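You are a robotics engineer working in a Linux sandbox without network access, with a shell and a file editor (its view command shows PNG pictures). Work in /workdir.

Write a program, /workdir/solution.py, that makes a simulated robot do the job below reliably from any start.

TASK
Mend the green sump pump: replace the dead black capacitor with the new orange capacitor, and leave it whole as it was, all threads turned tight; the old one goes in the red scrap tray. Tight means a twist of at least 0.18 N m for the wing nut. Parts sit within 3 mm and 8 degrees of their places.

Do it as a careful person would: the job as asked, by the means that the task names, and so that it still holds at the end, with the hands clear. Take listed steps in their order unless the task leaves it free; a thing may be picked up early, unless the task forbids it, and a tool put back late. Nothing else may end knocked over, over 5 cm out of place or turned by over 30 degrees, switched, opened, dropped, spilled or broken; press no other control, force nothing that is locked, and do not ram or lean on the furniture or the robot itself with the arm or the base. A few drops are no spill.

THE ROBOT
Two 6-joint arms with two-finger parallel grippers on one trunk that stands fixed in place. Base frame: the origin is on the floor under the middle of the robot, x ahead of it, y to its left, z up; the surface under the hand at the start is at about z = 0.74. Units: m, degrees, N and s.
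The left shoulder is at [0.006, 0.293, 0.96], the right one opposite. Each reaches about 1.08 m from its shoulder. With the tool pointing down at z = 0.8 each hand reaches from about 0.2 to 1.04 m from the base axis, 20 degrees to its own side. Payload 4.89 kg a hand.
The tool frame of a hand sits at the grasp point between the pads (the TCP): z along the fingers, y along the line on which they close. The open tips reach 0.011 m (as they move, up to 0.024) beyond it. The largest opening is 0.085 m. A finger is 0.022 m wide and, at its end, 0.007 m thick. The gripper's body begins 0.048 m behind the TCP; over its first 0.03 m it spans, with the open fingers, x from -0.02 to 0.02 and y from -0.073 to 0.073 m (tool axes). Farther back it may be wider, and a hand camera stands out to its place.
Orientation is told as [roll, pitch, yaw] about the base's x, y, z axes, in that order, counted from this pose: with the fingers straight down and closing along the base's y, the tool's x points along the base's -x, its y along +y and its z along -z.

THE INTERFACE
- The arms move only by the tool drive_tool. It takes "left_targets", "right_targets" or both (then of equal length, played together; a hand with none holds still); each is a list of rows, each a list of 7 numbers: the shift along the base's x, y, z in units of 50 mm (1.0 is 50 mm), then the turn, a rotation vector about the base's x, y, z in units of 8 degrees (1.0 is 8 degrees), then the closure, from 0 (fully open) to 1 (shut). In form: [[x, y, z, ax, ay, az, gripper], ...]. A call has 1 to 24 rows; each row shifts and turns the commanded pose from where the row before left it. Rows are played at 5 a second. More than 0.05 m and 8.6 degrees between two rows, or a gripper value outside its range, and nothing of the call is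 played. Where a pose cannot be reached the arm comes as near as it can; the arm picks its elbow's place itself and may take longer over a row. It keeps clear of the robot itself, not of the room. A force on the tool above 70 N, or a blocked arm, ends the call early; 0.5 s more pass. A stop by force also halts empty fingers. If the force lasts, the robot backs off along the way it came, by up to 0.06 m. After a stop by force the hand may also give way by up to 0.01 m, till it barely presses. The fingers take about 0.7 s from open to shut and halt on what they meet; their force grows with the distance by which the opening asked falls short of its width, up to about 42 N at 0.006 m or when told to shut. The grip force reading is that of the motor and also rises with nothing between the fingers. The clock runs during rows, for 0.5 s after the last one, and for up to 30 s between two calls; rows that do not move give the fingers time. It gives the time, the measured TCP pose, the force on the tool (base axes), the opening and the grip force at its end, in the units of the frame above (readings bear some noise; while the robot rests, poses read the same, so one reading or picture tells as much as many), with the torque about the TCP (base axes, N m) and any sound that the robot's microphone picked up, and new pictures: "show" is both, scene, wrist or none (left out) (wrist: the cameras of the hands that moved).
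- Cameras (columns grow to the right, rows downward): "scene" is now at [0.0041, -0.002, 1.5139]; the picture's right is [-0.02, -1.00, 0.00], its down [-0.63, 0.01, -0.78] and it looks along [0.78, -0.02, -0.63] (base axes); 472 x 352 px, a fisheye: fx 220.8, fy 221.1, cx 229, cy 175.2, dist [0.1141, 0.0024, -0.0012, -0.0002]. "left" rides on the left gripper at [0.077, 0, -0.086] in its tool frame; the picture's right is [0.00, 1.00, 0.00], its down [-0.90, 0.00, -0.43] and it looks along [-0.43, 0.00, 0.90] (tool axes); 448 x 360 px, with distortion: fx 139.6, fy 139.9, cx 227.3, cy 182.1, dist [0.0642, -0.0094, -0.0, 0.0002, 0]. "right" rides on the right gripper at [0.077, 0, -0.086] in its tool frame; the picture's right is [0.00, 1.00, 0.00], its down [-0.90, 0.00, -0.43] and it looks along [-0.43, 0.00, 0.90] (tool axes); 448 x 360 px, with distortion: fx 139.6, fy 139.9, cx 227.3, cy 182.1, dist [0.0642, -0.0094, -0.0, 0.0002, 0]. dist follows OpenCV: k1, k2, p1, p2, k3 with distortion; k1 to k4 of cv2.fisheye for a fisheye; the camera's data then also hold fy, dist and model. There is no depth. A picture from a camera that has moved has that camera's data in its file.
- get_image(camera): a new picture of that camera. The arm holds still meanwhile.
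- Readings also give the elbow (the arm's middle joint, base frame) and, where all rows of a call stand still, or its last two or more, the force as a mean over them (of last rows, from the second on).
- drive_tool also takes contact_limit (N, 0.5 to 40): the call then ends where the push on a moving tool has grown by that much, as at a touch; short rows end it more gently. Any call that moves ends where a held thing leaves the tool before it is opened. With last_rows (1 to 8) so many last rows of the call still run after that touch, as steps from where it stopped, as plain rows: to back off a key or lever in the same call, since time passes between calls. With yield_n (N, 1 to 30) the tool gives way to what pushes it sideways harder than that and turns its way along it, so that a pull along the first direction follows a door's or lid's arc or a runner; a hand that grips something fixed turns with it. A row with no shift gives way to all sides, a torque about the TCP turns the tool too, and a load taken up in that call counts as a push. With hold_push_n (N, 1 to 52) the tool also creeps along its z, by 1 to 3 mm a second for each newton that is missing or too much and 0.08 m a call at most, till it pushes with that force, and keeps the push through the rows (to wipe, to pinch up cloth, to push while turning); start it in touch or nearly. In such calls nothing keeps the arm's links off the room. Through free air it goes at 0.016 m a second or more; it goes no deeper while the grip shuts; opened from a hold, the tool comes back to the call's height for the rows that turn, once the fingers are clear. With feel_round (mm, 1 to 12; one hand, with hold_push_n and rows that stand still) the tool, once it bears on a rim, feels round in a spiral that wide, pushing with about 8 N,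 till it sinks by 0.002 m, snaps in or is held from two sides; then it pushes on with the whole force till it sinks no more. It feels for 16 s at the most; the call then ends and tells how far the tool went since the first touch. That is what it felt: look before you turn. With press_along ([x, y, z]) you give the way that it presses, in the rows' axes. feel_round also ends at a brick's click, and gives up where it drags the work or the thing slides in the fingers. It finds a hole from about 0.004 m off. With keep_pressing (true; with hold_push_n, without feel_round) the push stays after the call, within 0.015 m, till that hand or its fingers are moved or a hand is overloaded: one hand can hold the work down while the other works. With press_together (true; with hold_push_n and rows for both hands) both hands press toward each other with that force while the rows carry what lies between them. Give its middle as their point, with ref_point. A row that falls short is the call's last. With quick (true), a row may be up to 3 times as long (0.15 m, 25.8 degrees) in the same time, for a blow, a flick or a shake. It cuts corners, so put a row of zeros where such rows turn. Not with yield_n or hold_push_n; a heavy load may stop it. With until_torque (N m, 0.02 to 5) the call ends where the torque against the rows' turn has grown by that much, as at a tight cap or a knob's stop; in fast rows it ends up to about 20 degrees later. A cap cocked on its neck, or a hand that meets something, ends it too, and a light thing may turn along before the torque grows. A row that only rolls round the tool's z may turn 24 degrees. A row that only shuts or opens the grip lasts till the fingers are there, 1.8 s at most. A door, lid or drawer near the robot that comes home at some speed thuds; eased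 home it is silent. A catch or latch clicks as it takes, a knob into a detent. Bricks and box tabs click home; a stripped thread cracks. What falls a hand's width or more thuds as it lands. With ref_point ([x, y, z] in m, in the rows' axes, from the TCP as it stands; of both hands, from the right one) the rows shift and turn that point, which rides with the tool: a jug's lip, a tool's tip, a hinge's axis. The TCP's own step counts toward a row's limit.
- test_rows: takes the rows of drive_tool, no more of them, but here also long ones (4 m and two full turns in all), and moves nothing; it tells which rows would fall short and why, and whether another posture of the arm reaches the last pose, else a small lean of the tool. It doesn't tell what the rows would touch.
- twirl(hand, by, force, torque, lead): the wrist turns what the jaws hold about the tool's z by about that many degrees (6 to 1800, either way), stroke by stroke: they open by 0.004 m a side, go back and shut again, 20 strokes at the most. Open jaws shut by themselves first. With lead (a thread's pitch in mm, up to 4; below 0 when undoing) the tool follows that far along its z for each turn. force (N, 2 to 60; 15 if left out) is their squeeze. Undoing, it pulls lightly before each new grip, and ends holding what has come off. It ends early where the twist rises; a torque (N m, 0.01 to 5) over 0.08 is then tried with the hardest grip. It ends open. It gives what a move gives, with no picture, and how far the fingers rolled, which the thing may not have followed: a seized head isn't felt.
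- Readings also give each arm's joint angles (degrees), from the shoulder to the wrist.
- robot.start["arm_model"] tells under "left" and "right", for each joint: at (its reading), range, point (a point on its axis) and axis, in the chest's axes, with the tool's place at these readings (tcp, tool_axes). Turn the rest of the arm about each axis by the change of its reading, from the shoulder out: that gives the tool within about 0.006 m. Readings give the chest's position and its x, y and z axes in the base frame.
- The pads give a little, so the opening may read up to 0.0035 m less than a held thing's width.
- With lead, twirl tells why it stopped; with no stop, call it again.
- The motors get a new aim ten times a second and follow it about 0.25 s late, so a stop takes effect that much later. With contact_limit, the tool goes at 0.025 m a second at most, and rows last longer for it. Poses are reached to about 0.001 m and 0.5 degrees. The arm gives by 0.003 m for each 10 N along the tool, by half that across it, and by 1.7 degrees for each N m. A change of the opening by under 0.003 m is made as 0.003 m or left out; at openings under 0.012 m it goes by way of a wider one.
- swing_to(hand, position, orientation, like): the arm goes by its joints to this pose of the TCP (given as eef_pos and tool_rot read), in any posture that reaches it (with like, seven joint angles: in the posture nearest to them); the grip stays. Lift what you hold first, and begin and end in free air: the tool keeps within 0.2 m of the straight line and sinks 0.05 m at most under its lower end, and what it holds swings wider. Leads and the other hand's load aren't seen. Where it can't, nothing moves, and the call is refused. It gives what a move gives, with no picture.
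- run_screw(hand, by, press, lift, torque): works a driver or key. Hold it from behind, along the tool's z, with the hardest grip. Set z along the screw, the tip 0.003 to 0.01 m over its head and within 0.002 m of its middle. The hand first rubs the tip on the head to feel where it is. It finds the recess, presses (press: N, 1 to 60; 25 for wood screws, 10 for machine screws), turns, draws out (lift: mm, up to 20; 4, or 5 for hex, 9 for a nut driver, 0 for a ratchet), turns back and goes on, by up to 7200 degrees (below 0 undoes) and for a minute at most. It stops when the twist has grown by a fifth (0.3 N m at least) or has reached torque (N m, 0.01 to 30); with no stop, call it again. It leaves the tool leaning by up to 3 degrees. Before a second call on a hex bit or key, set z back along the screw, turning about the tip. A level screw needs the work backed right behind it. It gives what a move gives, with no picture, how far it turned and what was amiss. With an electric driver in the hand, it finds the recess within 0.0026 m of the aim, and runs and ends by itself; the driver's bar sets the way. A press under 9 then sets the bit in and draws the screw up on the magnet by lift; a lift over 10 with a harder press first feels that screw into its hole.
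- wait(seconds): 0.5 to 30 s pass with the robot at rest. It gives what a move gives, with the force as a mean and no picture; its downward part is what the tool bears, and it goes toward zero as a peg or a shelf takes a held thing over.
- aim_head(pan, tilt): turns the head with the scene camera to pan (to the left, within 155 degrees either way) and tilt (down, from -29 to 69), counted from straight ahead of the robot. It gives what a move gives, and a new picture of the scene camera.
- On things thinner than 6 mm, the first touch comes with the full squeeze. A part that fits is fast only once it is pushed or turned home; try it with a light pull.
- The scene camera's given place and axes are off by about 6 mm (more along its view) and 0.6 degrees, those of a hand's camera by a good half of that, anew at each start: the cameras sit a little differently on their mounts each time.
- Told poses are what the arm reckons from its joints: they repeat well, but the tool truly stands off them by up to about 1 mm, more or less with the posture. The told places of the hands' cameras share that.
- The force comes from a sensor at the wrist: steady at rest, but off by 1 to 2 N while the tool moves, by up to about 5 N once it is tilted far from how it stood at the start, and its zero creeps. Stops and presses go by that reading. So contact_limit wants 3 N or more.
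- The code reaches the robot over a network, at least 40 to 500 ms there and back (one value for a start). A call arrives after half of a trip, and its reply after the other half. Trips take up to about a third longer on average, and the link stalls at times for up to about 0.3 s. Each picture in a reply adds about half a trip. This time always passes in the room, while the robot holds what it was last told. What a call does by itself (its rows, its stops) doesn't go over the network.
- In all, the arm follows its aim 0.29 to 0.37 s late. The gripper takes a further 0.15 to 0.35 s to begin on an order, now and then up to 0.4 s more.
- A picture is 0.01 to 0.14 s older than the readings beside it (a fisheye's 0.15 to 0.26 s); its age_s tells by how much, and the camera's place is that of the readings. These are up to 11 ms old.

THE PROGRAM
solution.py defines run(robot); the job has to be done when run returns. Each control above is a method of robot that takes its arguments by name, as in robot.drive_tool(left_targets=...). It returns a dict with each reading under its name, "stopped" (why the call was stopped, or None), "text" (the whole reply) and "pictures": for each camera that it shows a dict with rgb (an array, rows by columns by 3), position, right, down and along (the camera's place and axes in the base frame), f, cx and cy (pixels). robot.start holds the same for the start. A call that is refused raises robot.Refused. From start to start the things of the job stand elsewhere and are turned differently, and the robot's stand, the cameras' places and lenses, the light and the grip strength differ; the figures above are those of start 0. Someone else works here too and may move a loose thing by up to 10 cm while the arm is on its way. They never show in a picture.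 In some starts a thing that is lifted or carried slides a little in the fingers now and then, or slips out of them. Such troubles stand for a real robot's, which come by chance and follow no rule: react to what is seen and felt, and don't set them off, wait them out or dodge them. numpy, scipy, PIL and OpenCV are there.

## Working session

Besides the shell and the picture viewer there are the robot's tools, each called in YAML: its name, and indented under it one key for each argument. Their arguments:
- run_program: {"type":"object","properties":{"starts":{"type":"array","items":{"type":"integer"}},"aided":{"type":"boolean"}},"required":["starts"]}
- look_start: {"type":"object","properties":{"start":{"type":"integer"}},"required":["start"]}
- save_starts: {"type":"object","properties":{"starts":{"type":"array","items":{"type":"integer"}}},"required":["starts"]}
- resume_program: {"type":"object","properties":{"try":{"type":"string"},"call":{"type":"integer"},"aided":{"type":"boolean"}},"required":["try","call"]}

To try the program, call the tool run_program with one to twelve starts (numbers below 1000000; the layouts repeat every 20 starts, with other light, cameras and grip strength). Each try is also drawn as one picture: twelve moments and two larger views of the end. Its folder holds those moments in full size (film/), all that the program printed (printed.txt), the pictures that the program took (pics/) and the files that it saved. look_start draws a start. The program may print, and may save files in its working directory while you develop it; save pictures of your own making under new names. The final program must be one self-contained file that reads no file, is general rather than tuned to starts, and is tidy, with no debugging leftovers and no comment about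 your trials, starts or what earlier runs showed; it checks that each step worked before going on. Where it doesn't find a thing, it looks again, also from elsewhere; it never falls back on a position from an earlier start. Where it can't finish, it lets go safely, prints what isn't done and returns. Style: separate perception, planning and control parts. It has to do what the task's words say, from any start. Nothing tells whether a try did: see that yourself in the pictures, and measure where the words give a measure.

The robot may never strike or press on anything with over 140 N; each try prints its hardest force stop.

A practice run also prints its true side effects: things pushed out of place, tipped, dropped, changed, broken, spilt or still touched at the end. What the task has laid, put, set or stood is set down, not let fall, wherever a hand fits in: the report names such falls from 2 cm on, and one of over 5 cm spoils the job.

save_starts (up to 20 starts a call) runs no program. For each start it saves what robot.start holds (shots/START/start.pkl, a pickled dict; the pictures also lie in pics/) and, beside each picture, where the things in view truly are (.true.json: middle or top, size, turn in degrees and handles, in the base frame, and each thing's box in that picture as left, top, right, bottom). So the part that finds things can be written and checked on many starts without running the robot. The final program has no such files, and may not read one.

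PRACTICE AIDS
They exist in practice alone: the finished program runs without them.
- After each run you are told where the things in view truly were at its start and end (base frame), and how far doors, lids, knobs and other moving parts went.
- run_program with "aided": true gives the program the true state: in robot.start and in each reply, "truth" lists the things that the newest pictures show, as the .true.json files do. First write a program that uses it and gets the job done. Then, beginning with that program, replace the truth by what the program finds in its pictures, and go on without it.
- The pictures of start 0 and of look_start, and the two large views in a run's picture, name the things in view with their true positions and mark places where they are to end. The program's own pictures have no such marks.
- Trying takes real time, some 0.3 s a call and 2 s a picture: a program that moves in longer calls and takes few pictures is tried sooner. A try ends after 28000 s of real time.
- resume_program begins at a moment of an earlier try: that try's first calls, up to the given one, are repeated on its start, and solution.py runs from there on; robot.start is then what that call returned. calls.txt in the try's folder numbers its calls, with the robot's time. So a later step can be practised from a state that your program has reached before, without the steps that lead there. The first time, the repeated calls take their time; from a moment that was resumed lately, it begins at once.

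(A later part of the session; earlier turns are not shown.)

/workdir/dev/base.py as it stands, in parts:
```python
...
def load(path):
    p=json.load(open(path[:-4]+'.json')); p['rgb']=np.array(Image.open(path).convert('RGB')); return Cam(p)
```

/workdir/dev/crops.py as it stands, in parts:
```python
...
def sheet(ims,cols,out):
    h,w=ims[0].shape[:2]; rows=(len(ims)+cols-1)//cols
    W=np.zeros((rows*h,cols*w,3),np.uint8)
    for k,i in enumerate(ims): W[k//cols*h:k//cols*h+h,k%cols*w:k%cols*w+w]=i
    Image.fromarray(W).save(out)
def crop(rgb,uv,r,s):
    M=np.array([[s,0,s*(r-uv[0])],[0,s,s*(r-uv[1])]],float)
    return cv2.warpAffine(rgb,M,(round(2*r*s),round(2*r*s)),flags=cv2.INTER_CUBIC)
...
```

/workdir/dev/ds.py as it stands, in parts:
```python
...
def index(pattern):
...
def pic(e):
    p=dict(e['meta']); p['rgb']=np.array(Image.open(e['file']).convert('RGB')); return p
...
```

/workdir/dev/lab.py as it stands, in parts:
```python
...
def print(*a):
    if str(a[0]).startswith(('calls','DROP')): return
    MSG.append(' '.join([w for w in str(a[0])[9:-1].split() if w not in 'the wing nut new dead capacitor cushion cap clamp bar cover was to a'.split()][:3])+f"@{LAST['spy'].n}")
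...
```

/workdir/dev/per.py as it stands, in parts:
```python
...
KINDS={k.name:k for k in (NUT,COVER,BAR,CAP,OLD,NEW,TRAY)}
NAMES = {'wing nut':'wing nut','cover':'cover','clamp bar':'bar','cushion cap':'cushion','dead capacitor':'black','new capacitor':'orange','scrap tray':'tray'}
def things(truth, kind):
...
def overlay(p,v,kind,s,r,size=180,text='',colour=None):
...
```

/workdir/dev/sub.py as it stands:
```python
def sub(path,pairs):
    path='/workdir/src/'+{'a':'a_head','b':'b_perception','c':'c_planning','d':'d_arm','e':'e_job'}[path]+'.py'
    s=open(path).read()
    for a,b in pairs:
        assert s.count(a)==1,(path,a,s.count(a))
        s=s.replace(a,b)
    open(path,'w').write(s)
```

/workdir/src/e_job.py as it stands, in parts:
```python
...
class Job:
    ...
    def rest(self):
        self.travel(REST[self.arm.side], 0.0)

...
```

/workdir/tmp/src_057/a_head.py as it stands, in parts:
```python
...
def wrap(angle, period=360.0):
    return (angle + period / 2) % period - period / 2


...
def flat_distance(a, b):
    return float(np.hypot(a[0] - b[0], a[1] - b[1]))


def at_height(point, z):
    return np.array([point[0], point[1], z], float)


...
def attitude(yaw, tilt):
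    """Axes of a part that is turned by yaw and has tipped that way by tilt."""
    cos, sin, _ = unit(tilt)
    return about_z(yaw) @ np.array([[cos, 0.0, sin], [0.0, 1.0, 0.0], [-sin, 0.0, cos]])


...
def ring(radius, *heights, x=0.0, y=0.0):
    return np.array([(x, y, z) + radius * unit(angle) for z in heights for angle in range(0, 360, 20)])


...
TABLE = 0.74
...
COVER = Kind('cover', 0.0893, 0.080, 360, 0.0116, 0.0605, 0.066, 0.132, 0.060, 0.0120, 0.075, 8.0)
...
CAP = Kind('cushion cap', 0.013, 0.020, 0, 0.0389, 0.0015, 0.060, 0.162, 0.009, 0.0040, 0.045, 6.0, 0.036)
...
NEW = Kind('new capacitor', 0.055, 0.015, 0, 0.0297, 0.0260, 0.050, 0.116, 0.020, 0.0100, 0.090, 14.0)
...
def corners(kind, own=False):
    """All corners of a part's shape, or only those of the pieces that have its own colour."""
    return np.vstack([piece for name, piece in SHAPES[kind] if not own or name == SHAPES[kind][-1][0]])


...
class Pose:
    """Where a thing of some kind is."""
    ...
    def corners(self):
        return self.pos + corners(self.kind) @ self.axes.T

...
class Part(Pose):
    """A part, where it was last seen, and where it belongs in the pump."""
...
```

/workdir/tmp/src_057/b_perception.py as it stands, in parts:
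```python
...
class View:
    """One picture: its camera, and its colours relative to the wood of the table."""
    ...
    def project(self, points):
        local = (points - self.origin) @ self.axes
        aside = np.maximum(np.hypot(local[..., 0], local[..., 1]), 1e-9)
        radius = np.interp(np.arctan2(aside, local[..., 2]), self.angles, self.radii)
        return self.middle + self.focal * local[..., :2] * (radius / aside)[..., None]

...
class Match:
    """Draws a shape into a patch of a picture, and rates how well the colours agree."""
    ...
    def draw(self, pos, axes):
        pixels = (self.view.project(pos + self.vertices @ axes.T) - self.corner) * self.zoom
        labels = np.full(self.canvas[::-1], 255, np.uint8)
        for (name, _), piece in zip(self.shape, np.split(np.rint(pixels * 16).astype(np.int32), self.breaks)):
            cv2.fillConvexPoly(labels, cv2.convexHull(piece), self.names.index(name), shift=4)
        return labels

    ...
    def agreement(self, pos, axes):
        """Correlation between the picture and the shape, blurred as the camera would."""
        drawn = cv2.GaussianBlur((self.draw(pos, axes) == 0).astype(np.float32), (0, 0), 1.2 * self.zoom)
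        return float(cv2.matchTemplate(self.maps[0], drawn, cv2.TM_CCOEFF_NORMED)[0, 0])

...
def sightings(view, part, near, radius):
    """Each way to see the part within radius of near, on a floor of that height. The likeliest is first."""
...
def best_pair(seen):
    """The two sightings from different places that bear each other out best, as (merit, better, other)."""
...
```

run_program:
  starts: [191,201,204,205]
  aided: true

```text
start 191: the program ran to its end; ended at 1005 s after 369 calls; force stops 0; side effects: none; picture: runs/058_start191/film.png
truly, at the start (base frame, m): new orange capacitor middle [0.739, -0.133, 0.767], turned -141.0 degrees; sump pump cover middle [0.657, 0.02, 0.918], turned -90.0 degrees; wing nut middle [0.713, 0.02, 0.93], turned -90.0 degrees; wing nut middle [0.611, 0.079, 0.93], turned -90.0 degrees; wing nut middle [0.611, -0.039, 0.93], turned -90.0 degrees; red scrap tray top [0.733, 0.256, 0.744], turned -119.0 degrees
truly, at the end (base frame, m): sump pump cover middle [0.657, 0.02, 0.918], turned -90.0 degrees; wing nut middle [0.611, 0.079, 0.93], turned 10.0 degrees; wing nut middle [0.611, -0.039, 0.93], turned -68.0 degrees; dead black capacitor middle [0.733, 0.255, 0.771], turned -135.0 degrees; red scrap tray top [0.733, 0.256, 0.744], turned -119.0 degrees
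Trouble: the wing nut left the fingers. [n88]
The pump is mended. [n369]
calls 369 t 1004.8 cpu 14.4 [n369]

start 201: the program ran to its end; ended at 992 s after 380 calls; force stops 0; side effects: none; picture: runs/058_start201/film.png
truly, at the start (base frame, m): new orange capacitor middle [0.726, -0.151, 0.767], turned 35.0 degrees; sump pump cover middle [0.807, 0.02, 0.918], turned -90.0 degrees; wing nut middle [0.863, 0.02, 0.93], turned -90.0 degrees; wing nut middle [0.761, 0.079, 0.93], turned -90.0 degrees; wing nut middle [0.761, -0.039, 0.93], turned -90.0 degrees; red scrap tray top [0.795, 0.273, 0.744], turned -68.0 degrees
truly, at the end (base frame, m): sump pump cover middle [0.807, 0.019, 0.918], turned -90.0 degrees; dead black capacitor middle [0.795, 0.274, 0.771], turned -45.0 degrees; red scrap tray top [0.795, 0.273, 0.744], turned -68.0 degrees
The pump is mended. [n380]
calls 380 t 991.8 cpu 14.4 [n380]

start 204: the program ran to its end; ended at 458 s after 166 calls; force stops 0; side effects: none; picture: runs/058_start204/film.png
truly, at the start (base frame, m): new orange capacitor middle [0.647, -0.112, 0.767], turned -179.0 degrees; sump pump cover middle [0.757, -0.03, 0.918], turned -90.0 degrees; wing nut middle [0.813, -0.03, 0.93], turned -90.0 degrees; wing nut middle [0.711, -0.089, 0.93], turned -90.0 degrees; red scrap tray top [0.664, 0.167, 0.744], turned -106.0 degrees; red scrap tray middle [0.664, 0.167, 0.755], turned -106.0 degrees
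truly, at the end (base frame, m): new orange capacitor middle [0.647, -0.112, 0.767], turned -179.0 degrees; sump pump cover middle [0.761, -0.245, 0.786], turned -20.0 degrees; clamp bar middle [0.745, -0.03, 0.919], turned -90.0 degrees; wing nut middle [0.566, -0.062, 0.75], turned -68.0 degrees; wing nut middle [0.574, -0.141, 0.75], turned 82.0 degrees; wing nut middle [0.565, 0.019, 0.75], turned -48.0 degrees; red scrap tray top [0.664, 0.167, 0.744], turned -106.0 degrees
Trouble: the cover left the fingers. [n123]
Stopped: the cover was not found. [n163]
Not done: take off the cover; take off the clamp bar; take off the cushion cap; put the dead capacitor in the tray; fit the new capacitor; fit the cushion cap; fit the clamp bar; fit the cover; fit and tighten wing nut 1; fit and tighten wing nut 2; fit and tighten wing nut 3; check that the dead capacitor is in the tray. [n166]
calls 166 t 457.5 cpu 22.6 [n166]

start 205: the program ran to its end; ended at 1053 s after 384 calls; force stops 0; side effects: none; picture: runs/058_start205/film.png
truly, at the start (base frame, m): new orange capacitor middle [0.728, -0.149, 0.767], turned 16.0 degrees; sump pump cover middle [0.607, 0.02, 0.918], turned -90.0 degrees; wing nut middle [0.663, 0.02, 0.93], turned -90.0 degrees; wing nut middle [0.561, 0.079, 0.93], turned -90.0 degrees; wing nut middle [0.561, -0.039, 0.93], turned -90.0 degrees; red scrap tray top [0.689, 0.204, 0.744], turned -125.0 degrees; casing tube middle [0.605, 0.43, 0.809], turned -90.0 degrees; red scrap tray middle [0.689, 0.204, 0.755], turned -125.0 degrees; green sump pump middle [0.604, 0.008, 0.836], turned -90.0 degrees
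truly, at the end (base frame, m): sump pump cover middle [0.607, 0.019, 0.918], turned -90.0 degrees; wing nut middle [0.561, 0.079, 0.93], turned 7.0 degrees; wing nut middle [0.561, -0.039, 0.93], turned -33.0 degrees; dead black capacitor middle [0.69, 0.204, 0.771], turned -150.0 degrees; red scrap tray top [0.689, 0.204, 0.744], turned -125.0 degrees
The pump is mended. [n384]
calls 384 t 1052.7 cpu 13.8 [n384]
```

```bash
cd /workdir; python3 dev/story.py 058_start204 112 166; cat dev/srch.py; cat dev/looks.py
```

```text
112 unscrew/lift r[711 -90 990] r[-0 -0 40] w32.0 B(711 -90 926 y40 t0) T(711 -90 975 y-48 t0)
113 put_aside/set_down/carry r[565 19 797] r[-0 -0 40] w32.0 B(711 -90 926 y40 t0) T(574 -141 750 y82 t0)
114 put_aside/set_down/lower r[565 19 766] r[-0 -0 40] w32.0 F[0 -1 0] touch B(711 -90 926 y40 t0) T(574 -141 750 y82 t0)
115 put_aside/set_down/release r[565 19 766] r[-0 -0 40] w48.0 B(565 19 740 y40 t0) T(565 19 750 y-48 t0)
116 ut_aside/set_down/release/rise r[565 18 804] r[-0 -0 40] w48.0 B(565 19 740 y40 t0) T(565 19 750 y-48 t0)
117 put_aside/set_down/sight/view B(565 19 740 y40 t0) T(565 19 750 y-48 t0)
119 park/take/grip r[745 -32 1006] r[0 0 -90] w66.0 B(745 -31 872 y90 t0) T(757 -30 918 y-90 t0)
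120 park/take/grip/lower r[744 -32 957] r[0 0 -90] w66.0 B(745 -31 872 y90 t0) T(757 -30 918 y-90 t0)
121 park/take/grip r[745 -32 957] r[0 0 -90] w11.6 B(745 -31 872 y90 t0) T(756 -30 918 y-90 t0)
122 park/lift r[745 -32 1031] r[0 0 -90] w11.6 B(745 -31 872 y90 t0) T(757 -30 992 y-90 t0)
123 park/set_down/carry r[704 -232 961] r[0 0 0] w0.0 F[0 -1 0] stopped in row 22 (right hand): the held thing left the tool; the comm B(745 -31 872 y90 t0) T(761 -245 786 y-20 t0)
124 recover/free_hand r[704 -232 960] r[0 0 0] w40.0 B(745 -31 872 y90 t0) T(761 -245 786 y-20 t0)
125 recover/free_hand/rise r[705 -232 1001] r[0 0 0] w40.0 B(745 -31 872 y90 t0) T(761 -245 786 y-20 t0)
126 recover/sits_in_pump r[745 -31 1066] r[0 -0 90] w66.0 B(745 -31 932 y90 t0) T(761 -245 786 y-20 t0)
127 recover/sits_in_pump/touch_top r[745 -31 1065] r[0 -0 90] w0.0 B(745 -31 932 y90 t0) T(761 -245 786 y-20 t0)
129 r/sits_in_pump/touch_top/lower r[745 -31 980] r[0 -0 90] w0.0 B(745 -31 932 y90 t0) T(761 -245 786 y-20 t0)
130 recover/sits_in_pump/rise r[745 -31 1000] r[0 -0 90] w0.0 B(745 -31 932 y90 t0) T(761 -245 786 y-20 t0)
131 recover/search r[705 -182 1050] r[-0 0 -0] w85.2 B(745 -31 932 y90 t0) T(761 -245 786 y-20 t0)
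132 recover/search/view B(745 -31 932 y90 t0) T(761 -245 786 y-20 t0)
133 recover/search r[705 -282 1050] r[-0 0 -0] w85.2 B(745 -31 932 y90 t0) T(761 -245 786 y-20 t0)
134 recover/search/view B(745 -31 932 y90 t0) T(761 -245 786 y-20 t0)
135 recover/search r[765 -31 1050] r[-0 0 -0] w85.2 B(745 -31 932 y90 t0) T(761 -245 786 y-20 t0)
136 recover/search/view B(745 -31 932 y90 t0) T(761 -245 786 y-20 t0)
137 recover/search r[645 -221 1050] r[-0 0 -0] w85.2 B(745 -31 932 y90 t0) T(761 -245 786 y-20 t0)
138 recover/search/view B(745 -31 932 y90 t0) T(761 -245 786 y-20 t0)
139 recover/search r[645 158 1050] r[-0 0 -0] w85.2 B(745 -31 932 y90 t0) T(761 -245 786 y-20 t0)
140 recover/search/view B(745 -31 932 y90 t0) T(761 -245 786 y-20 t0)
141 recover/search r[734 98 1050] r[-0 0 -0] w85.2 B(745 -31 932 y90 t0) T(761 -245 786 y-20 t0)
142 recover/search/view B(745 -31 932 y90 t0) T(761 -245 786 y-20 t0)
143 recover/search r[825 -232 1050] r[-0 0 -0] w85.2 B(745 -31 932 y90 t0) T(761 -245 786 y-20 t0)
144 recover/search/view B(745 -31 932 y90 t0) T(761 -245 786 y-20 t0)
145 recover/search r[526 -32 1050] r[0 0 -0] w85.2 B(745 -31 932 y90 t0) T(761 -245 786 y-20 t0)
146 recover/search/view B(745 -31 932 y90 t0) T(761 -245 786 y-20 t0)
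147 recover/search r[705 -182 1050] r[0 0 150] w85.2 B(745 -31 932 y90 t0) T(761 -245 786 y-20 t0)
148 recover/search/view B(745 -31 932 y90 t0) T(761 -245 786 y-20 t0)
149 recover/search r[705 -282 1050] r[0 0 150] w85.2 B(745 -31 932 y90 t0) T(761 -245 786 y-20 t0)
150 recover/search/view B(745 -31 932 y90 t0) T(761 -245 786 y-20 t0)
152 recover/search r[765 -31 1050] r[0 0 150] w85.2 B(745 -31 932 y90 t0) T(761 -245 786 y-20 t0)
153 recover/search/view B(745 -31 932 y90 t0) T(761 -245 786 y-20 t0)
154 recover/search r[646 -221 1050] r[0 0 150] w85.2 B(745 -31 932 y90 t0) T(761 -245 786 y-20 t0)
155 recover/search/view B(745 -31 932 y90 t0) T(761 -245 786 y-20 t0)
156 recover/search r[645 158 1050] r[0 0 150] w85.2 B(745 -31 932 y90 t0) T(761 -245 786 y-20 t0)
157 recover/search/view B(745 -31 932 y90 t0) T(761 -245 786 y-20 t0)
158 recover/search r[734 98 1050] r[0 0 150] w85.2 B(745 -31 932 y90 t0) T(761 -245 786 y-20 t0)
159 recover/search/view B(745 -31 932 y90 t0) T(761 -245 786 y-20 t0)
160 recover/search r[826 -232 1050] r[0 0 150] w85.2 B(745 -31 932 y90 t0) T(761 -245 786 y-20 t0)
161 recover/search/view B(745 -31 932 y90 t0) T(761 -245 786 y-20 t0)
162 recover/search r[525 -32 1050] r[0 0 150] w85.2 B(745 -31 932 y90 t0) T(761 -245 786 y-20 t0)
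163 recover/search/view B(745 -31 932 y90 t0) T(761 -245 786 y-20 t0)
164 withdraw/free_hand r[525 -32 1050] r[0 0 150] w85.2
165 withdraw/free_hand/rise r[525 -32 1090] r[0 0 150] w85.2
166 withdraw/rest r[360 -310 1170] r[-0 0 0] w85.2
"""python3 dev/srch.py run a b : redo the search pictures of calls a..b with the current source"""
import sys; sys.path.insert(0,'/workdir/dev')
from per import *
exec(open('/workdir/src/c_planning.py').read())
run=sys.argv[1]; a,b=int(sys.argv[2]),int(sys.argv[3]); ims=[]
for e in index(run):
    if not a<=e['n']<=b or not e.get('part'): continue
    p=pic(e); v=View(p); kind=KINDS[e['part'][0]]; im=np.ascontiguousarray(p['rgb']).copy()
    S=sightings(v,Part(kind),np.array([0.65,0,TABLE]),0.6)
    for s in S[:5]:
        cv2.polylines(im,[np.int32(v.outline(s.corners))],True,(0,255,0),1); u=v.project(s.middle)
        cv2.putText(im,f'{s.agreement:.2f}/{s.quality:.2f}',(int(u[0])+8,int(u[1])),0,0.4,(255,255,0),1)
    cv2.putText(im,str(e['n']),(4,14),0,0.5,(255,255,0),1); ims.append(im)
sheet(ims,3,'/workdir/tmp/v.png')
"""python3 dev/looks.py run n1,n2,... : crops about the true part with the best fit from the current source"""
import sys; sys.path.insert(0,'/workdir/dev')
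from per import *
run=sys.argv[1]; ns=[int(x) for x in sys.argv[2].split(',')]
D=[e for e in index(run) if e['n'] in ns]; ims=[]
for e in D:
    p=pic(e); v=View(p); kind=KINDS[e['part'][0]]
    c=[t for t in e['truth'] if NAMES[kind.name] in t['name'] and 'centre' in t]
    t=min(c,key=lambda t:np.linalg.norm(np.array(t['centre'])-e['part'][1])) if c else None
    mid=np.array(t['centre']) if t else e['part'][1]
    near=at_height(mid,t['foot_top_z'][0] if t and t['foot_top_z'][0]>0.743 else TABLE)
    S=sightings(v,Part(kind,tilt=e['part'][4]),near,0.04)
    print(e['n'],t and (t['centre'],t['yaw'],t['tilt']),[(np.round((s.middle-mid)*1000).astype(int).tolist(),round(s.yaw),s.tilt,round(s.quality,2),round(s.agreement,2)) for s in S[:4]])
    ims.append(cv2.resize(p['rgb'],(300,300),interpolation=cv2.INTER_AREA))
    s=S[0] if S else Pose(kind,mid); r=max(20,1.5*max(kind.height,2*kind.radius)*140/np.linalg.norm(mid-v.origin)*0.8)
    ims+= [overlay(p,v,kind,s,r,300,str(e['n'])),overlay(p,v,kind,s,r,300,'',SHAPES[kind][-1][0])]
sheet(ims,min(6,len(ims)) if len(ims)>6 else 3,'/workdir/tmp/v.png')
```

View /workdir/runs/058_start204/film.png

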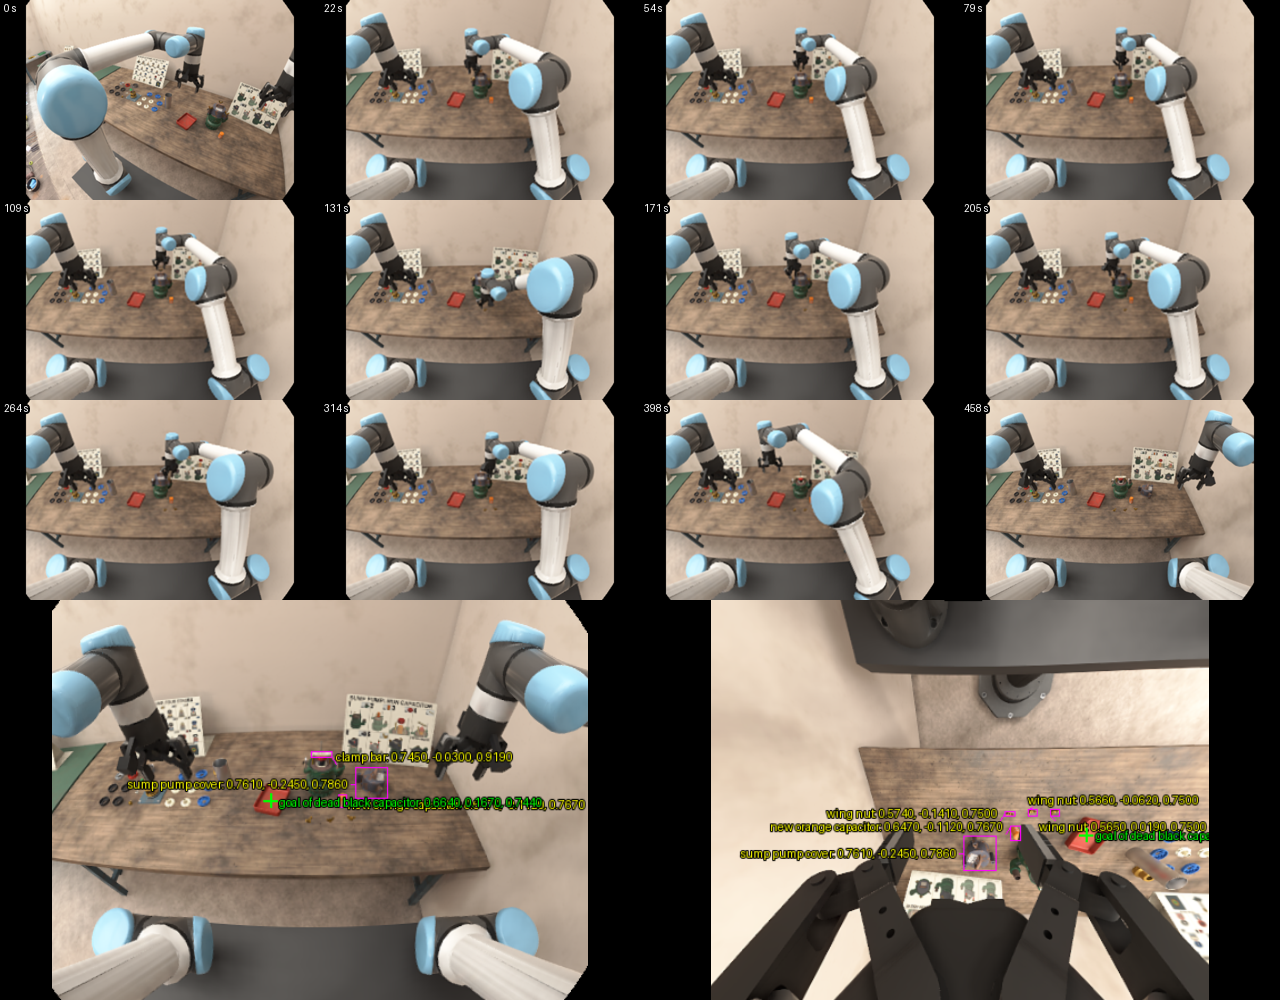

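```bash
cd /workdir; python3 dev/srch.py 058_start204 132 156; cp tmp/v.png tmp/v1.png; python3 dev/looks.py 058_start204 132,134,138,144,148,154
```

```text
132 ([0.761, -0.245, 0.786], -20.0, 0) [([-9, -8, -1], 162, 0, 0.46, 0.28)]
134 ([0.761, -0.245, 0.786], -20.0, 0) [([-9, -10, -1], 162, 0, 0.53, 0.35)]
138 ([0.761, -0.245, 0.786], -20.0, 0) []
144 ([0.761, -0.245, 0.786], -20.0, 0) [([-5, -9, -1], 162, 0, 0.55, 0.44)]
148 ([0.761, -0.245, 0.786], -20.0, 0) [([-4, -14, -1], 160, 0, 0.47, 0.36)]
```

View /workdir/tmp/v.png

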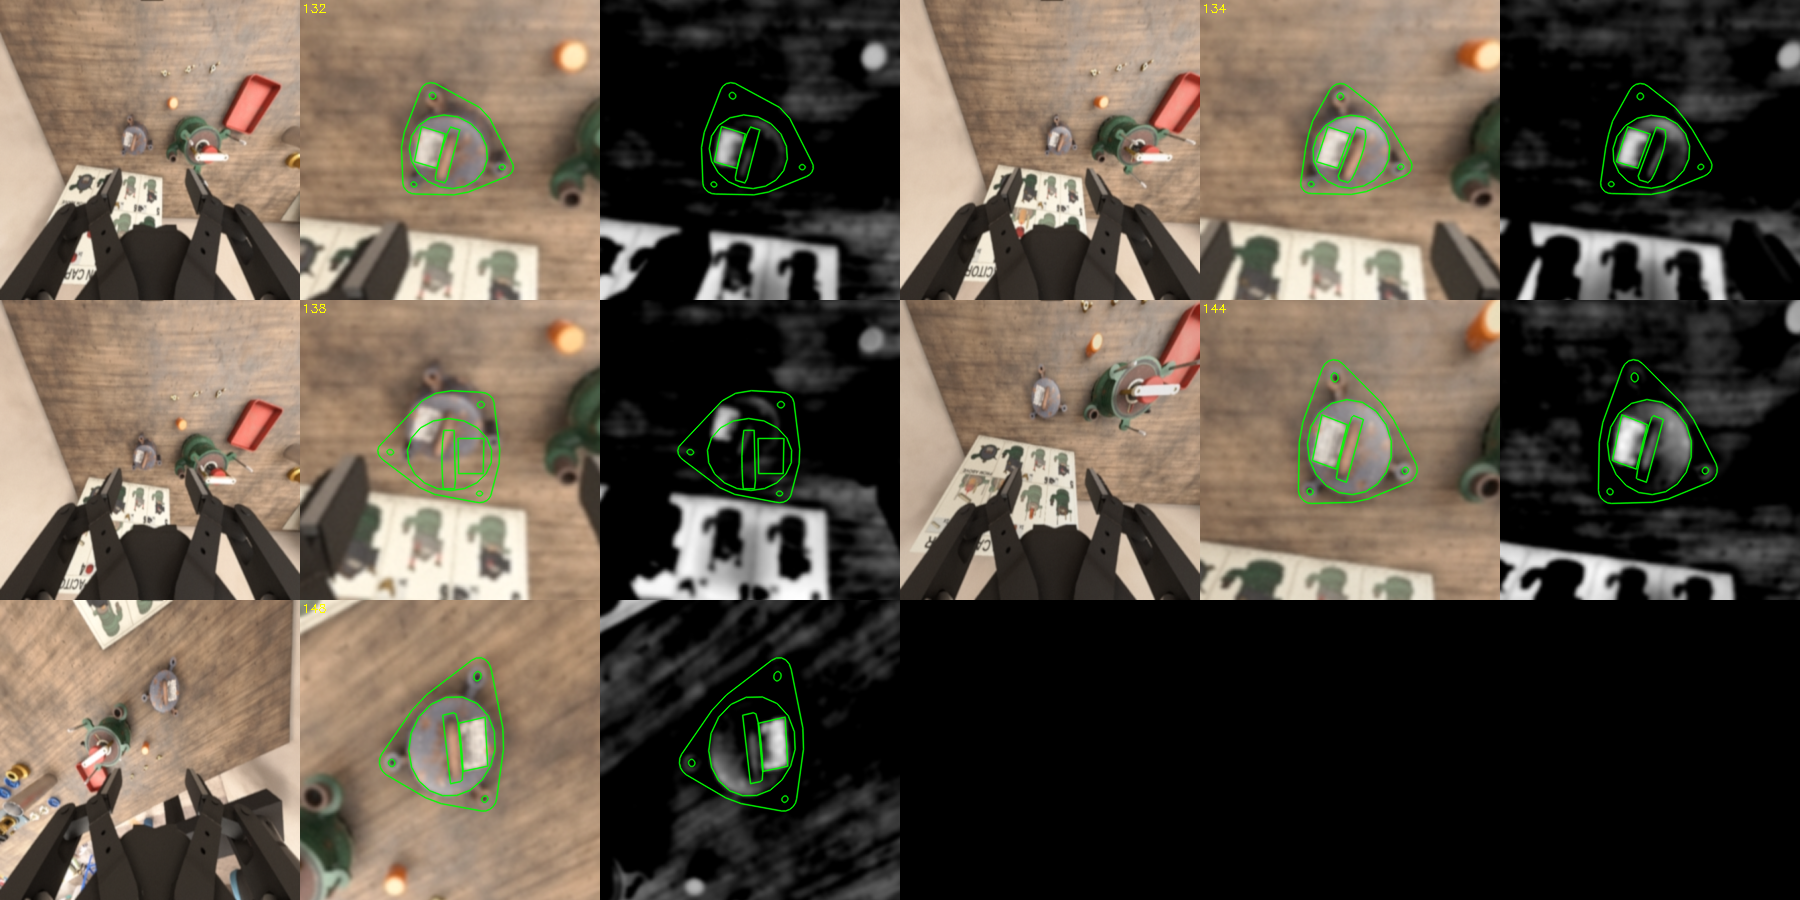

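```bash
cd /workdir; cat dev/crops.py | head -50; ls runs | cut -c1-3 | sort | uniq -c | tr '\n' ' '; du -sh runs
```

```text
import sys; sys.path.insert(0,'/workdir/dev')
from ds import *
from base import Cam
import cv2
def sheet(ims,cols,out):
    h,w=ims[0].shape[:2]; rows=(len(ims)+cols-1)//cols
    W=np.zeros((rows*h,cols*w,3),np.uint8)
    for k,i in enumerate(ims): W[k//cols*h:k//cols*h+h,k%cols*w:k%cols*w+w]=i
    Image.fromarray(W).save(out)
def crop(rgb,uv,r,s):
    M=np.array([[s,0,s*(r-uv[0])],[0,s,s*(r-uv[1])]],float)
    return cv2.warpAffine(rgb,M,(round(2*r*s),round(2*r*s)),flags=cv2.INTER_CUBIC)
if __name__=='__main__':
    pat,tag,kind,fit,r,s,cols,step=sys.argv[1:9]
    D=[e for e in index(pat) if e['tag'].endswith(tag) and e['part'] and kind in e['part'][0] and str(bool(e['part'][3]))[0]==fit][::int(step)]
    ims=[]
    for e in D[:int(sys.argv[9])]:
        p=pic(e); c=Cam(p); im=crop(p['rgb'],c.project(e['part'][1]+[0,0,0.01]),int(r),float(s))
        cv2.putText(im,e['run'].replace('_start','.')+f":{e['n']}",(2,12),0,0.4,(255,255,255),1); ims.append(im)
    sheet(ims,int(cols),'/workdir/tmp/m1.png'); print(len(D))
      1 002       1 003       1 004       1 005       1 006       1 007       1 008       1 009       1 010       1 011       1 012       1 013       1 014       1 015       1 016      12 017      10 018       6 019       3 020      12 021       6 022      12 023      12 024       8 025       6 026       6 027       1 028       1 029       4 030       6 031       4 032       4 033       4 034       4 035       3 036       3 037       3 038       4 039       3 040       4 041       3 042       3 043       6 044       1 045       2 046       2 047       6 048       8 049       1 050       1 051       1 052       1 053       1 054       6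 055      10 056      10 057       4 058 3.7G	runs
```

```bash
cd /workdir; cat dev/ds.py; cat > tmp/cov.py <<'EOF'
import sys; sys.path.insert(0,'/workdir/dev')
from per import *
exec(open('/workdir/src/c_planning.py').read())
import random
random.seed(1)
D=[e for p in ['03*','04*','05*'] for e in index(p) if 'search' in e['tag']]
print(len(D))
own=[e for e in D if e['part'] and e['part'][0]=='cover']; rest=[e for e in D if e not in own] if False else [e for e in D if not(e['part'] and e['part'][0]=='cover')]
random.shuffle(rest); print(len(own))
out=[]
for e in own+rest[:260]:
    p=pic(e)
    if 'scene' in str(e.get('cam')): continue
    v=View(p); T=things(e['truth'],COVER)
    if not T: continue
    tp,ty,tt=T[0]
    S=sightings(v,Part(COVER),np.array([0.65,0,TABLE]),0.6)
    out.append((e,T[0],[(s.pos,s.yaw,s.quality,s.agreement) for s in S]))
pickle.dump(out,open('/workdir/tmp/cov.pkl','wb'))
EOF
time python3 tmp/cov.py
```

```text
import sys,glob,pickle,json,numpy as np,os
from PIL import Image
def index(pattern):
    out=[]
    for d in sorted(glob.glob(f'/workdir/runs/{pattern}')):
        if not os.path.exists(d+'/log.pkl'): continue
        L=pickle.load(open(d+'/log.pkl','rb')); last={}
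        files=[f for f in sorted(glob.glob(d+'/pics/*.png'),key=lambda f:int(os.path.basename(f).split('_')[0])) if not os.path.basename(f).startswith('000')]; k=-1
        for e in L:
            for c,p in e['pics'].items():
                k+=1; f=files[k] if k<len(files) else ''
                if f.endswith(c+'.png'):
                    out.append(dict(run=os.path.basename(d),n=e['n'],cam=c,file=f,meta=p,tag='/'.join(t for t in e['tags'] if t not in('look','<lambda>','persist')),part=e['part'],truth=e.get('truth',[]),load=e.get('load'),
                        pos=last.get(c+'_eef_pos'),rot=last.get(c+'_tool_rot'),width=last.get(c+'_width')))
            if 'left_eef_pos' in e: last=e
    return out
def pic(e):
    p=dict(e['meta']); p['rgb']=np.array(Image.open(e['file']).convert('RGB')); return p
if __name__=='__main__':
    from collections import Counter
    D=index(sys.argv[1])
    for k,v in sorted(Counter((e['tag'],e['part'] and (e['part'][0],e['part'][3])) for e in D).items(),key=str): print(v,k)
1926
198
real	7m55.987s
user	7m52.800s
sys	0m0.625s
```

```bash
cd /workdir; cat > tmp/cov2.py <<'EOF'
import sys; sys.path.insert(0,'/workdir/dev')
from per import *
out=pickle.load(open('/workdir/tmp/cov.pkl','rb'))
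def corr(a,b,m):
    a,b=a[m],b[m]
    return float(np.corrcoef(a,b)[0,1]) if m.sum()>10 and a.std()>0 and b.std()>0 else 0.0
R=[]
for e,(tp,ty,tt),S in out:
    if tt>10: continue
    v=View(pic(e))
    for pos,yaw,q,a in S:
        d=flat_distance(pos,tp); good=d<0.02 and tp[2]<0.76 and abs(wrap(yaw-ty))<15
        if not good and d<0.06 and tp[2]>0.76: continue
        axes=attitude(yaw,0); m=Match(v,COVER,0,ring(0.1,TABLE,TABLE+0.09,x=pos[0],y=pos[1]))
        L=m.draw(pos,axes); inside=L!=255
        gap=cv2.distanceTransform((~inside).astype(np.uint8),cv2.DIST_L2,3)/m.zoom
        blur=lambda k: cv2.GaussianBlur((L==k).astype(np.float32),(0,0),1.2*m.zoom)
        st=m.names.index('steel')
        g0=cv2.distanceTransform((L!=0).astype(np.uint8),cv2.DIST_L2,3)/m.zoom
        R.append((good,q,a,corr(m.maps[0],blur(0),inside),corr(m.maps[0],blur(0),g0<8),corr(m.maps[st],blur(st)+0.5*blur(0),gap<2),e['run'],e['n'],d))
A=np.array([r[:6] for r in R],float)
for g in (1,0):
    B=A[A[:,0]==g]; print('good' if g else 'false',len(B))
    for k,n in enumerate(('q','agree','inside','near8','steel'),1): print('  ',n,np.round(np.percentile(B[:,k],[0,5,25,50,75,95,99,100]),2))
    print('   mean',np.round(np.percentile((B[:,3]+B[:,5])/2,[0,5,25,50,75,95,99,100]),2))
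pickle.dump(R,open('/workdir/tmp/cov2.pkl','wb'))
EOF
time python3 tmp/cov2.py
```

```text
good 172
   q [0.3  0.36 0.49 0.57 0.61 0.67 0.7  0.71]
   agree [0.05 0.19 0.29 0.38 0.56 0.68 0.73 0.76]
   inside [0.49 0.64 0.8  0.85 0.91 0.96 0.97 0.97]
   near8 [0.48 0.74 0.87 0.9  0.92 0.95 0.97 0.98]
   steel [0.25 0.37 0.51 0.61 0.67 0.72 0.76 0.77]
   mean [0.46 0.55 0.69 0.73 0.76 0.8  0.81 0.82]
false 341
   q [0.28 0.29 0.32 0.37 0.44 0.54 0.61 0.77]
   agree [0.06 0.11 0.19 0.27 0.39 0.49 0.54 0.6 ]
   inside [0.09 0.32 0.47 0.54 0.62 0.73 0.84 0.89]
   near8 [0.28 0.39 0.51 0.59 0.66 0.74 0.84 0.91]
   steel [-0.21 -0.05  0.1   0.28  0.36  0.55  0.62  0.68]
   mean [0.07 0.2  0.32 0.4  0.45 0.59 0.66 0.69]
real	0m11.763s
user	0m11.532s
sys	0m0.288s
```

```bash
cd /workdir; cat > tmp/cov3.py <<'EOF'
import sys; sys.path.insert(0,'/workdir/dev')
from per import *
out=pickle.load(open('/workdir/tmp/cov.pkl','rb'))
rows=[]
for e,(tp,ty,tt),S in out:
    if tt>10: continue
    p=pic(e); v=View(p)
    for pos,yaw,q,a in S:
        d=flat_distance(pos,tp); good=d<0.02 and tp[2]<0.76 and abs(wrap(yaw-ty))<15
        if not good and d<0.06 and tp[2]>0.76: continue
        axes=attitude(yaw,0); own=pos+corners(COVER,True)@axes.T; x,y,z=own.mean(axis=0)
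        m=Match(v,COVER,0,ring(1.1*0.027+0.010,z,x=x,y=y)); a1=m.agreement(pos,axes)
        m=Match(v,COVER,0,ring(1.1*0.027+0.010,TABLE,TABLE+0.09,x=x,y=y)); a2=m.agreement(pos,axes)
        rows.append((good,q,a1,a2,e,pos,yaw,d))
A=np.array([r[:4] for r in rows],float)
for g in (1,0):
    B=A[A[:,0]==g]; print('good' if g else 'false',len(B))
    for k,n in enumerate(('q','flat','tall'),1): print('  ',n,np.round(np.percentile(B[:,k],[0,5,25,50,75,95,99,100]),2))
ims=[]
for r in sorted([r for r in rows if not r[0]],key=lambda r:-r[2]-r[1]/4)[:24]:
    p=pic(r[4]); ims.append(overlay(p,View(p),COVER,Pose(COVER,r[5],r[6]),55,200,f'{r[4]["run"][:3]}.{r[4]["run"][9:]} {r[2]:.2f} q{r[1]:.2f} d{r[7]*1000:.0f}'))
sheet(ims,6,'/workdir/tmp/v.png')
EOF
time python3 tmp/cov3.py
```

```text
good 172
   q [0.3  0.36 0.49 0.57 0.61 0.67 0.7  0.71]
   flat [0.24 0.62 0.81 0.87 0.91 0.96 0.96 0.96]
   tall [0.11 0.51 0.71 0.85 0.9  0.95 0.96 0.96]
false 341
   q [0.28 0.29 0.32 0.37 0.44 0.54 0.61 0.77]
   flat [0.18 0.39 0.51 0.56 0.63 0.74 0.85 0.89]
   tall [0.13 0.24 0.41 0.49 0.55 0.67 0.82 0.9 ]
real	0m15.286s
user	0m15.164s
sys	0m0.257s
```

View /workdir/tmp/v.png

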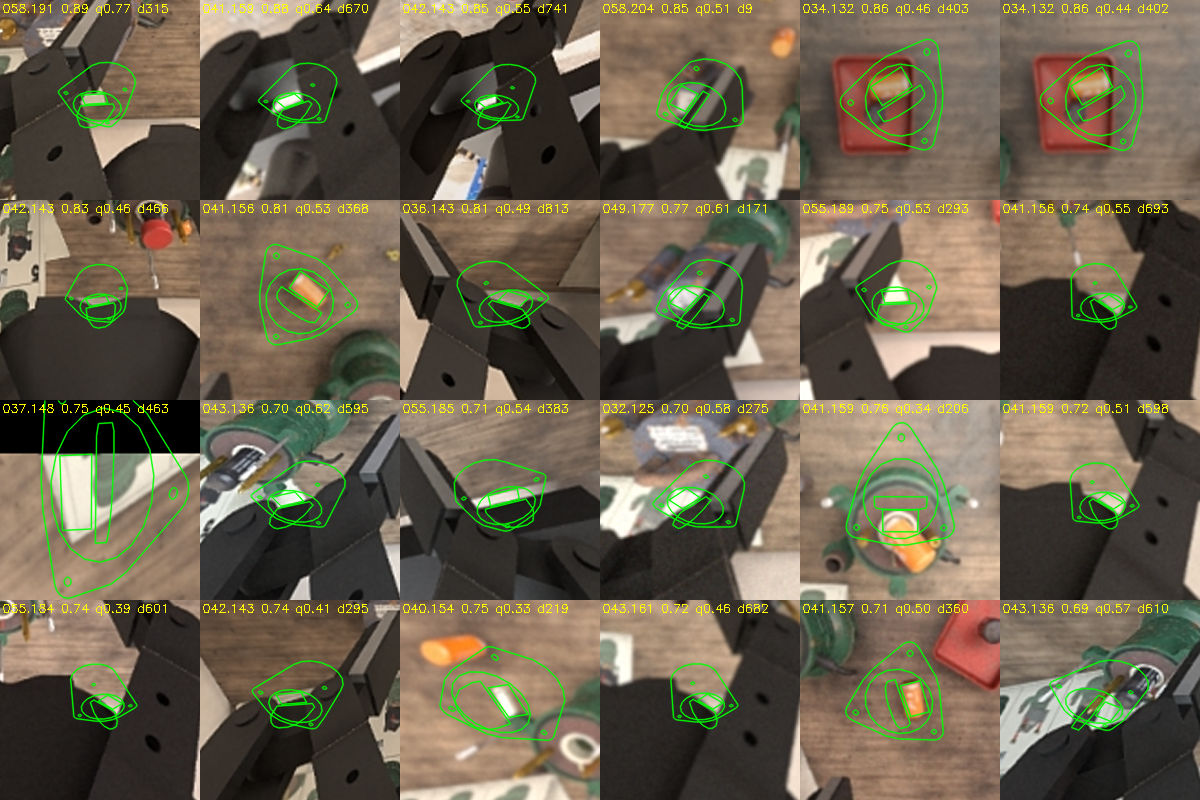

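```bash
cd /workdir; cat > tmp/cov4.py <<'EOF'
import sys; sys.path.insert(0,'/workdir/dev')
from per import *
out=pickle.load(open('/workdir/tmp/cov.pkl','rb'))
def corr(a,b):
    a,b=np.ravel(a),np.ravel(b)
    return float(np.corrcoef(a,b)[0,1]) if a.std()>0 and b.std()>0 else 0.0
R=[];names=None
for e,(tp,ty,tt),S in out:
    if tt>10: continue
    v=View(pic(e))
    for pos,yaw,q,a in S:
        d=flat_distance(pos,tp); good=d<0.02 and tp[2]<0.76 and abs(wrap(yaw-ty))<15
        if not good and d<0.06: continue
        axes=attitude(yaw,0); m=Match(v,COVER,0,ring(0.1,TABLE,TABLE+0.09,x=pos[0],y=pos[1]))
        L=m.draw(pos,axes); inside=L!=255
        blur=lambda M: cv2.GaussianBlur(M.astype(np.float32),(0,0),1.2*m.zoom)
        st=m.names.index('steel')
        c=[corr(m.maps[k][inside],blur(L==k)[inside]) for k in range(4)]
        lid=(L==st)|(L==0)
        f=dict(white=c[0],rust=c[1],steel=c[2],hole=c[3],mean4=np.mean(c),ws=(c[0]+c[2])/2,
          stack=corr([m.maps[k][inside] for k in (0,st)],[blur(L==k)[inside] for k in (0,st)]),
          steelmean=m.maps[st][L==st].mean(), lid=corr(m.maps[st][inside],blur(lid)[inside]),
          wlid=(c[0]+corr(m.maps[st][inside],blur(lid)[inside]))/2, wsm=(c[0]+m.maps[st][L==st].mean())/2)
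        names=list(f); R.append([good,*f.values()])
A=np.array(R,float)
for k,n in enumerate(names,1):
    G,F=A[A[:,0]==1,k],A[A[:,0]==0,k]
    print(f'{n:10s}',np.round(np.percentile(G,[0,5,25,50,75]),2),np.round(np.percentile(F,[50,75,95,99,100]),2),'auc',round((G[:,None]>F[None]).mean(),4))
EOF
time python3 tmp/cov4.py
```

```text
white      [0.49 0.64 0.8  0.85 0.91] [0.54 0.61 0.72 0.83 0.89] auc 0.9644
rust       [0.09 0.13 0.22 0.25 0.31] [0.2  0.27 0.46 0.58 0.67] auc 0.6826
steel      [0.11 0.27 0.38 0.48 0.55] [0.18 0.29 0.38 0.47 0.62] auc 0.9426
hole       [-0.16 -0.04  0.05  0.1   0.15] [0.05 0.11 0.21 0.27 0.34] auc 0.6686
mean4      [0.27 0.35 0.4  0.42 0.44] [0.23 0.28 0.33 0.35 0.38] auc 0.9935
ws         [0.39 0.52 0.63 0.67 0.69] [0.36 0.4  0.51 0.57 0.62] auc 0.9926
stack      [0.35 0.5  0.57 0.63 0.67] [0.35 0.4  0.47 0.56 0.63] auc 0.989
steelmean  [0.53 0.6  0.65 0.7  0.76] [0.4  0.53 0.67 0.77 0.86] auc 0.9608
lid        [0.27 0.36 0.48 0.6  0.67] [0.33 0.42 0.61 0.7  0.76] auc 0.8862
wlid       [0.44 0.54 0.67 0.73 0.76] [0.43 0.48 0.62 0.67 0.71] auc 0.978
wsm        [0.6  0.67 0.75 0.78 0.81] [0.46 0.52 0.63 0.68 0.78] auc 0.9962
real	0m12.543s
user	0m12.343s
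sys	0m0.237s
```

```bash
cd /workdir/dev; python3 - <<'EOF'
from sub import sub
sub('b',[('''        drawn = cv2.GaussianBlur((self.draw(pos, axes) == 0).astype(np.float32), (0, 0), 1.2 * self.zoom)
        return float(cv2.matchTemplate(self.maps[0], drawn, cv2.TM_CCOEFF_NORMED)[0, 0])
''','''        labels = self.draw(pos, axes)
        drawn = cv2.GaussianBlur((labels == 0).astype(np.float32), (0, 0), 1.2 * self.zoom)
        if 'steel' not in self.names:
            return correlation(self.maps[0], drawn)
        # The cover's white label is small: it counts only against the cover, and with the steel around it.
        inside, steel = labels != 255, self.names.index('steel')
        lid = cv2.mean(self.maps[steel], np.uint8(labels == steel))[0]
        return (correlation(self.maps[0][inside], drawn[inside]) + lid) / 2 if inside.any() else 0.0
'''),
('''@dataclass
class Tones:''','''def correlation(one, other):
    return float(cv2.matchTemplate(one, other, cv2.TM_CCOEFF_NORMED)[0, 0])


@dataclass
class Tones:''')])
EOF
cd ..; cat > dev/merits.py <<'EOF'
"""true-pair merits by kind in logged search sequences"""
import sys; sys.path.insert(0,'/workdir/dev')
from per import *
from itertools import groupby
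part_of=int(sys.argv[1])
D=[e for p in ['03*','04*','05*','06*'] for e in index(p) if 'search' in e['tag'] and e['cam']!='scene']
seqs=[]
for e in D:
    if seqs and seqs[-1][-1]['run']==e['run'] and e['n']-seqs[-1][-1]['n']<=4: seqs[-1].append(e)
    else: seqs.append([e])
seqs=[s[:8] for s in seqs if len(s)>=6][part_of::2]
out=[]
for s in seqs:
    V=[View(pic(e)) for e in s]
    for kind in KINDS.values():
        T=[t for e in s for t in e['truth'] if NAMES[kind.name] in t['name'] and 'centre' in t and t['foot_top_z'][0]<0.748]
        if not T: continue
        t=T[0]; mid=np.array(t['centre']); near=at_height(mid,0.744 if t['foot_top_z'][0]>0.743 else TABLE)
        if kind is COVER: near[:2]=t['handles'][0][:2]
        if kind is COVER and t['tilt']>10: continue
        seen=[];ms=[]
        for v in V:
            seen+=sightings(v,Part(kind),near,0.025); ms.append(best_pair(seen)[0])
        out.append((kind.name,s[0]['run'],s[0]['n'],t['tilt'],mid,ms))
pickle.dump(out,open(f'/workdir/tmp/merits{part_of}.pkl','wb'))
EOF
time (python3 dev/merits.py 0 & python3 dev/merits.py 1; wait); python3 - <<'EOF'
import pickle,numpy as np
O=sum((pickle.load(open(f'/workdir/tmp/merits{k}.pkl','rb')) for k in (0,1)),[])
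for k in sorted({o[0] for o in O}):
    M=[o for o in O if o[0]==k]; print(k,len(M),np.round(np.percentile([o[5][-1] for o in M],[0,5,10,25,50,75,100]),2))
    for o in M:
        if o[5][-1]<0.66: print('    ',o[1],o[2],o[3],o[4],np.round(o[5],2))
EOF
```

```text
clamp bar 72 [0.   0.85 0.9  0.94 0.98 1.01 1.04]
     041_start159 424 0 [ 0.344 -0.18   0.744] [0. 0. 0. 0. 0. 0. 0.]
cover 83 [0.   0.71 0.74 0.77 0.84 0.86 0.9 ]
     034_start129 457 0 [0.458 0.11  0.786] [0. 0. 0. 0. 0. 0. 0. 0.]
     036_start145 197 0 [0.417 0.3   0.786] [0. 0. 0. 0. 0. 0. 0. 0.]
     040_start154 397 0 [ 0.525 -0.261  0.786] [0. 0. 0. 0. 0. 0. 0.]
     034_start129 407 0 [0.458 0.11  0.786] [0. 0. 0. 0. 0. 0. 0.]
cushion cap 60 [0.   0.61 0.72 1.1  1.11 1.11 1.12]
     043_start136 304 180 [0.636 0.22  0.75 ] [0. 0. 0. 0. 0. 0. 0. 0.]
     052_start176 76 180 [0.701 0.135 0.746] [0.   0.58 0.61 0.61 0.61 0.61]
     052_start176 124 180 [0.699 0.135 0.746] [0.   0.58 0.61 0.61 0.61 0.61 0.61 0.61]
     035_start136 204 141 [0.561 0.228 0.756] [0.   0.55 0.55 0.59 0.59 0.59 0.59 0.59]
     052_start176 50 180 [0.704 0.136 0.746] [0.   0.59 0.61 0.61 0.61 0.61]
     052_start176 97 180 [0.701 0.135 0.746] [0.   0.58 0.61 0.61 0.61 0.61 0.61 0.61]
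dead capacitor 48 [0.   0.   0.47 0.84 0.92 0.99 1.05]
     040_start154 397 90 [0.103 0.17  0.061] [0. 0. 0. 0. 0. 0. 0.]
     040_start154 471 90 [0.103 0.17  0.061] [0. 0. 0. 0. 0. 0. 0. 0.]
     046_start163 273 90 [0.105 0.086 0.155] [0. 0. 0. 0. 0. 0. 0. 0.]
     040_start154 419 90 [0.103 0.17  0.061] [0. 0. 0. 0. 0. 0. 0. 0.]
     040_start154 526 90 [0.103 0.17  0.061] [0. 0. 0. 0. 0. 0. 0. 0.]
new capacitor 95 [0.   0.48 0.82 1.   1.05 1.08 1.11]
     041_start158 189 90 [ 0.385 -0.008  0.755] [0. 0. 0. 0. 0. 0. 0. 0.]
     055_start185 293 90 [-0.393  0.215  0.015] [0. 0. 0. 0. 0. 0. 0. 0.]
     034_start132 296 90 [0.579 0.109 0.759] [0. 0. 0. 0. 0. 0. 0. 0.]
     041_start158 311 90 [0.711 0.034 0.755] [0. 0. 0. 0. 0. 0. 0. 0.]
     041_start159 310 90 [ 0.392 -0.077  0.755] [0. 0. 0. 0. 0. 0. 0. 0.]
scrap tray 105 [0.94 0.97 1.   1.04 1.07 1.1  1.12]
wing nut 104 [0.69 0.91 0.98 1.02 1.04 1.05 1.07]
real	5m20.331s
user	10m17.538s
sys	0m1.253s
```

```bash
cd /workdir; cat > tmp/z.py <<'EOF'
import sys; sys.path.insert(0,'/workdir/dev')
from per import *
C=[('034_start129',457,COVER,[0.458,0.11,0.786]),('036_start145',197,COVER,[0.417,0.3,0.786]),('040_start154',397,COVER,[0.525,-0.261,0.786]),('043_start136',304,CAP,[0.636,0.22,0.75]),('041_start158',189,NEW,[0.385,-0.008,0.755]),('034_start132',296,NEW,[0.579,0.109,0.759]),('041_start158',311,NEW,[0.711,0.034,0.755]),('041_start159',310,NEW,[0.392,-0.077,0.755])]
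ims=[]
for run,n,kind,mid in C:
    D=[e for e in index(run) if e['n']>=n and 'search' in e['tag']][:8]
    for e in D:
        p=pic(e); v=View(p); uv=v.project(np.array(mid)); S=sightings(v,Part(kind),at_height(mid,TABLE),0.05)
        im=crop(p['rgb'],uv,45,1.6); cv2.putText(im,f'{run[9:]}:{e["n"]} '+(f'{S[0].agreement:.2f} t{S[0].tilt}' if S else '-'),(2,12),0,0.4,(255,255,0),1); ims.append(im)
    ims+=[np.zeros_like(ims[0])]*(8-len(D))
sheet(ims,8,'/workdir/tmp/v.png')
EOF
python3 tmp/z.py
```

```text
(no output)
```

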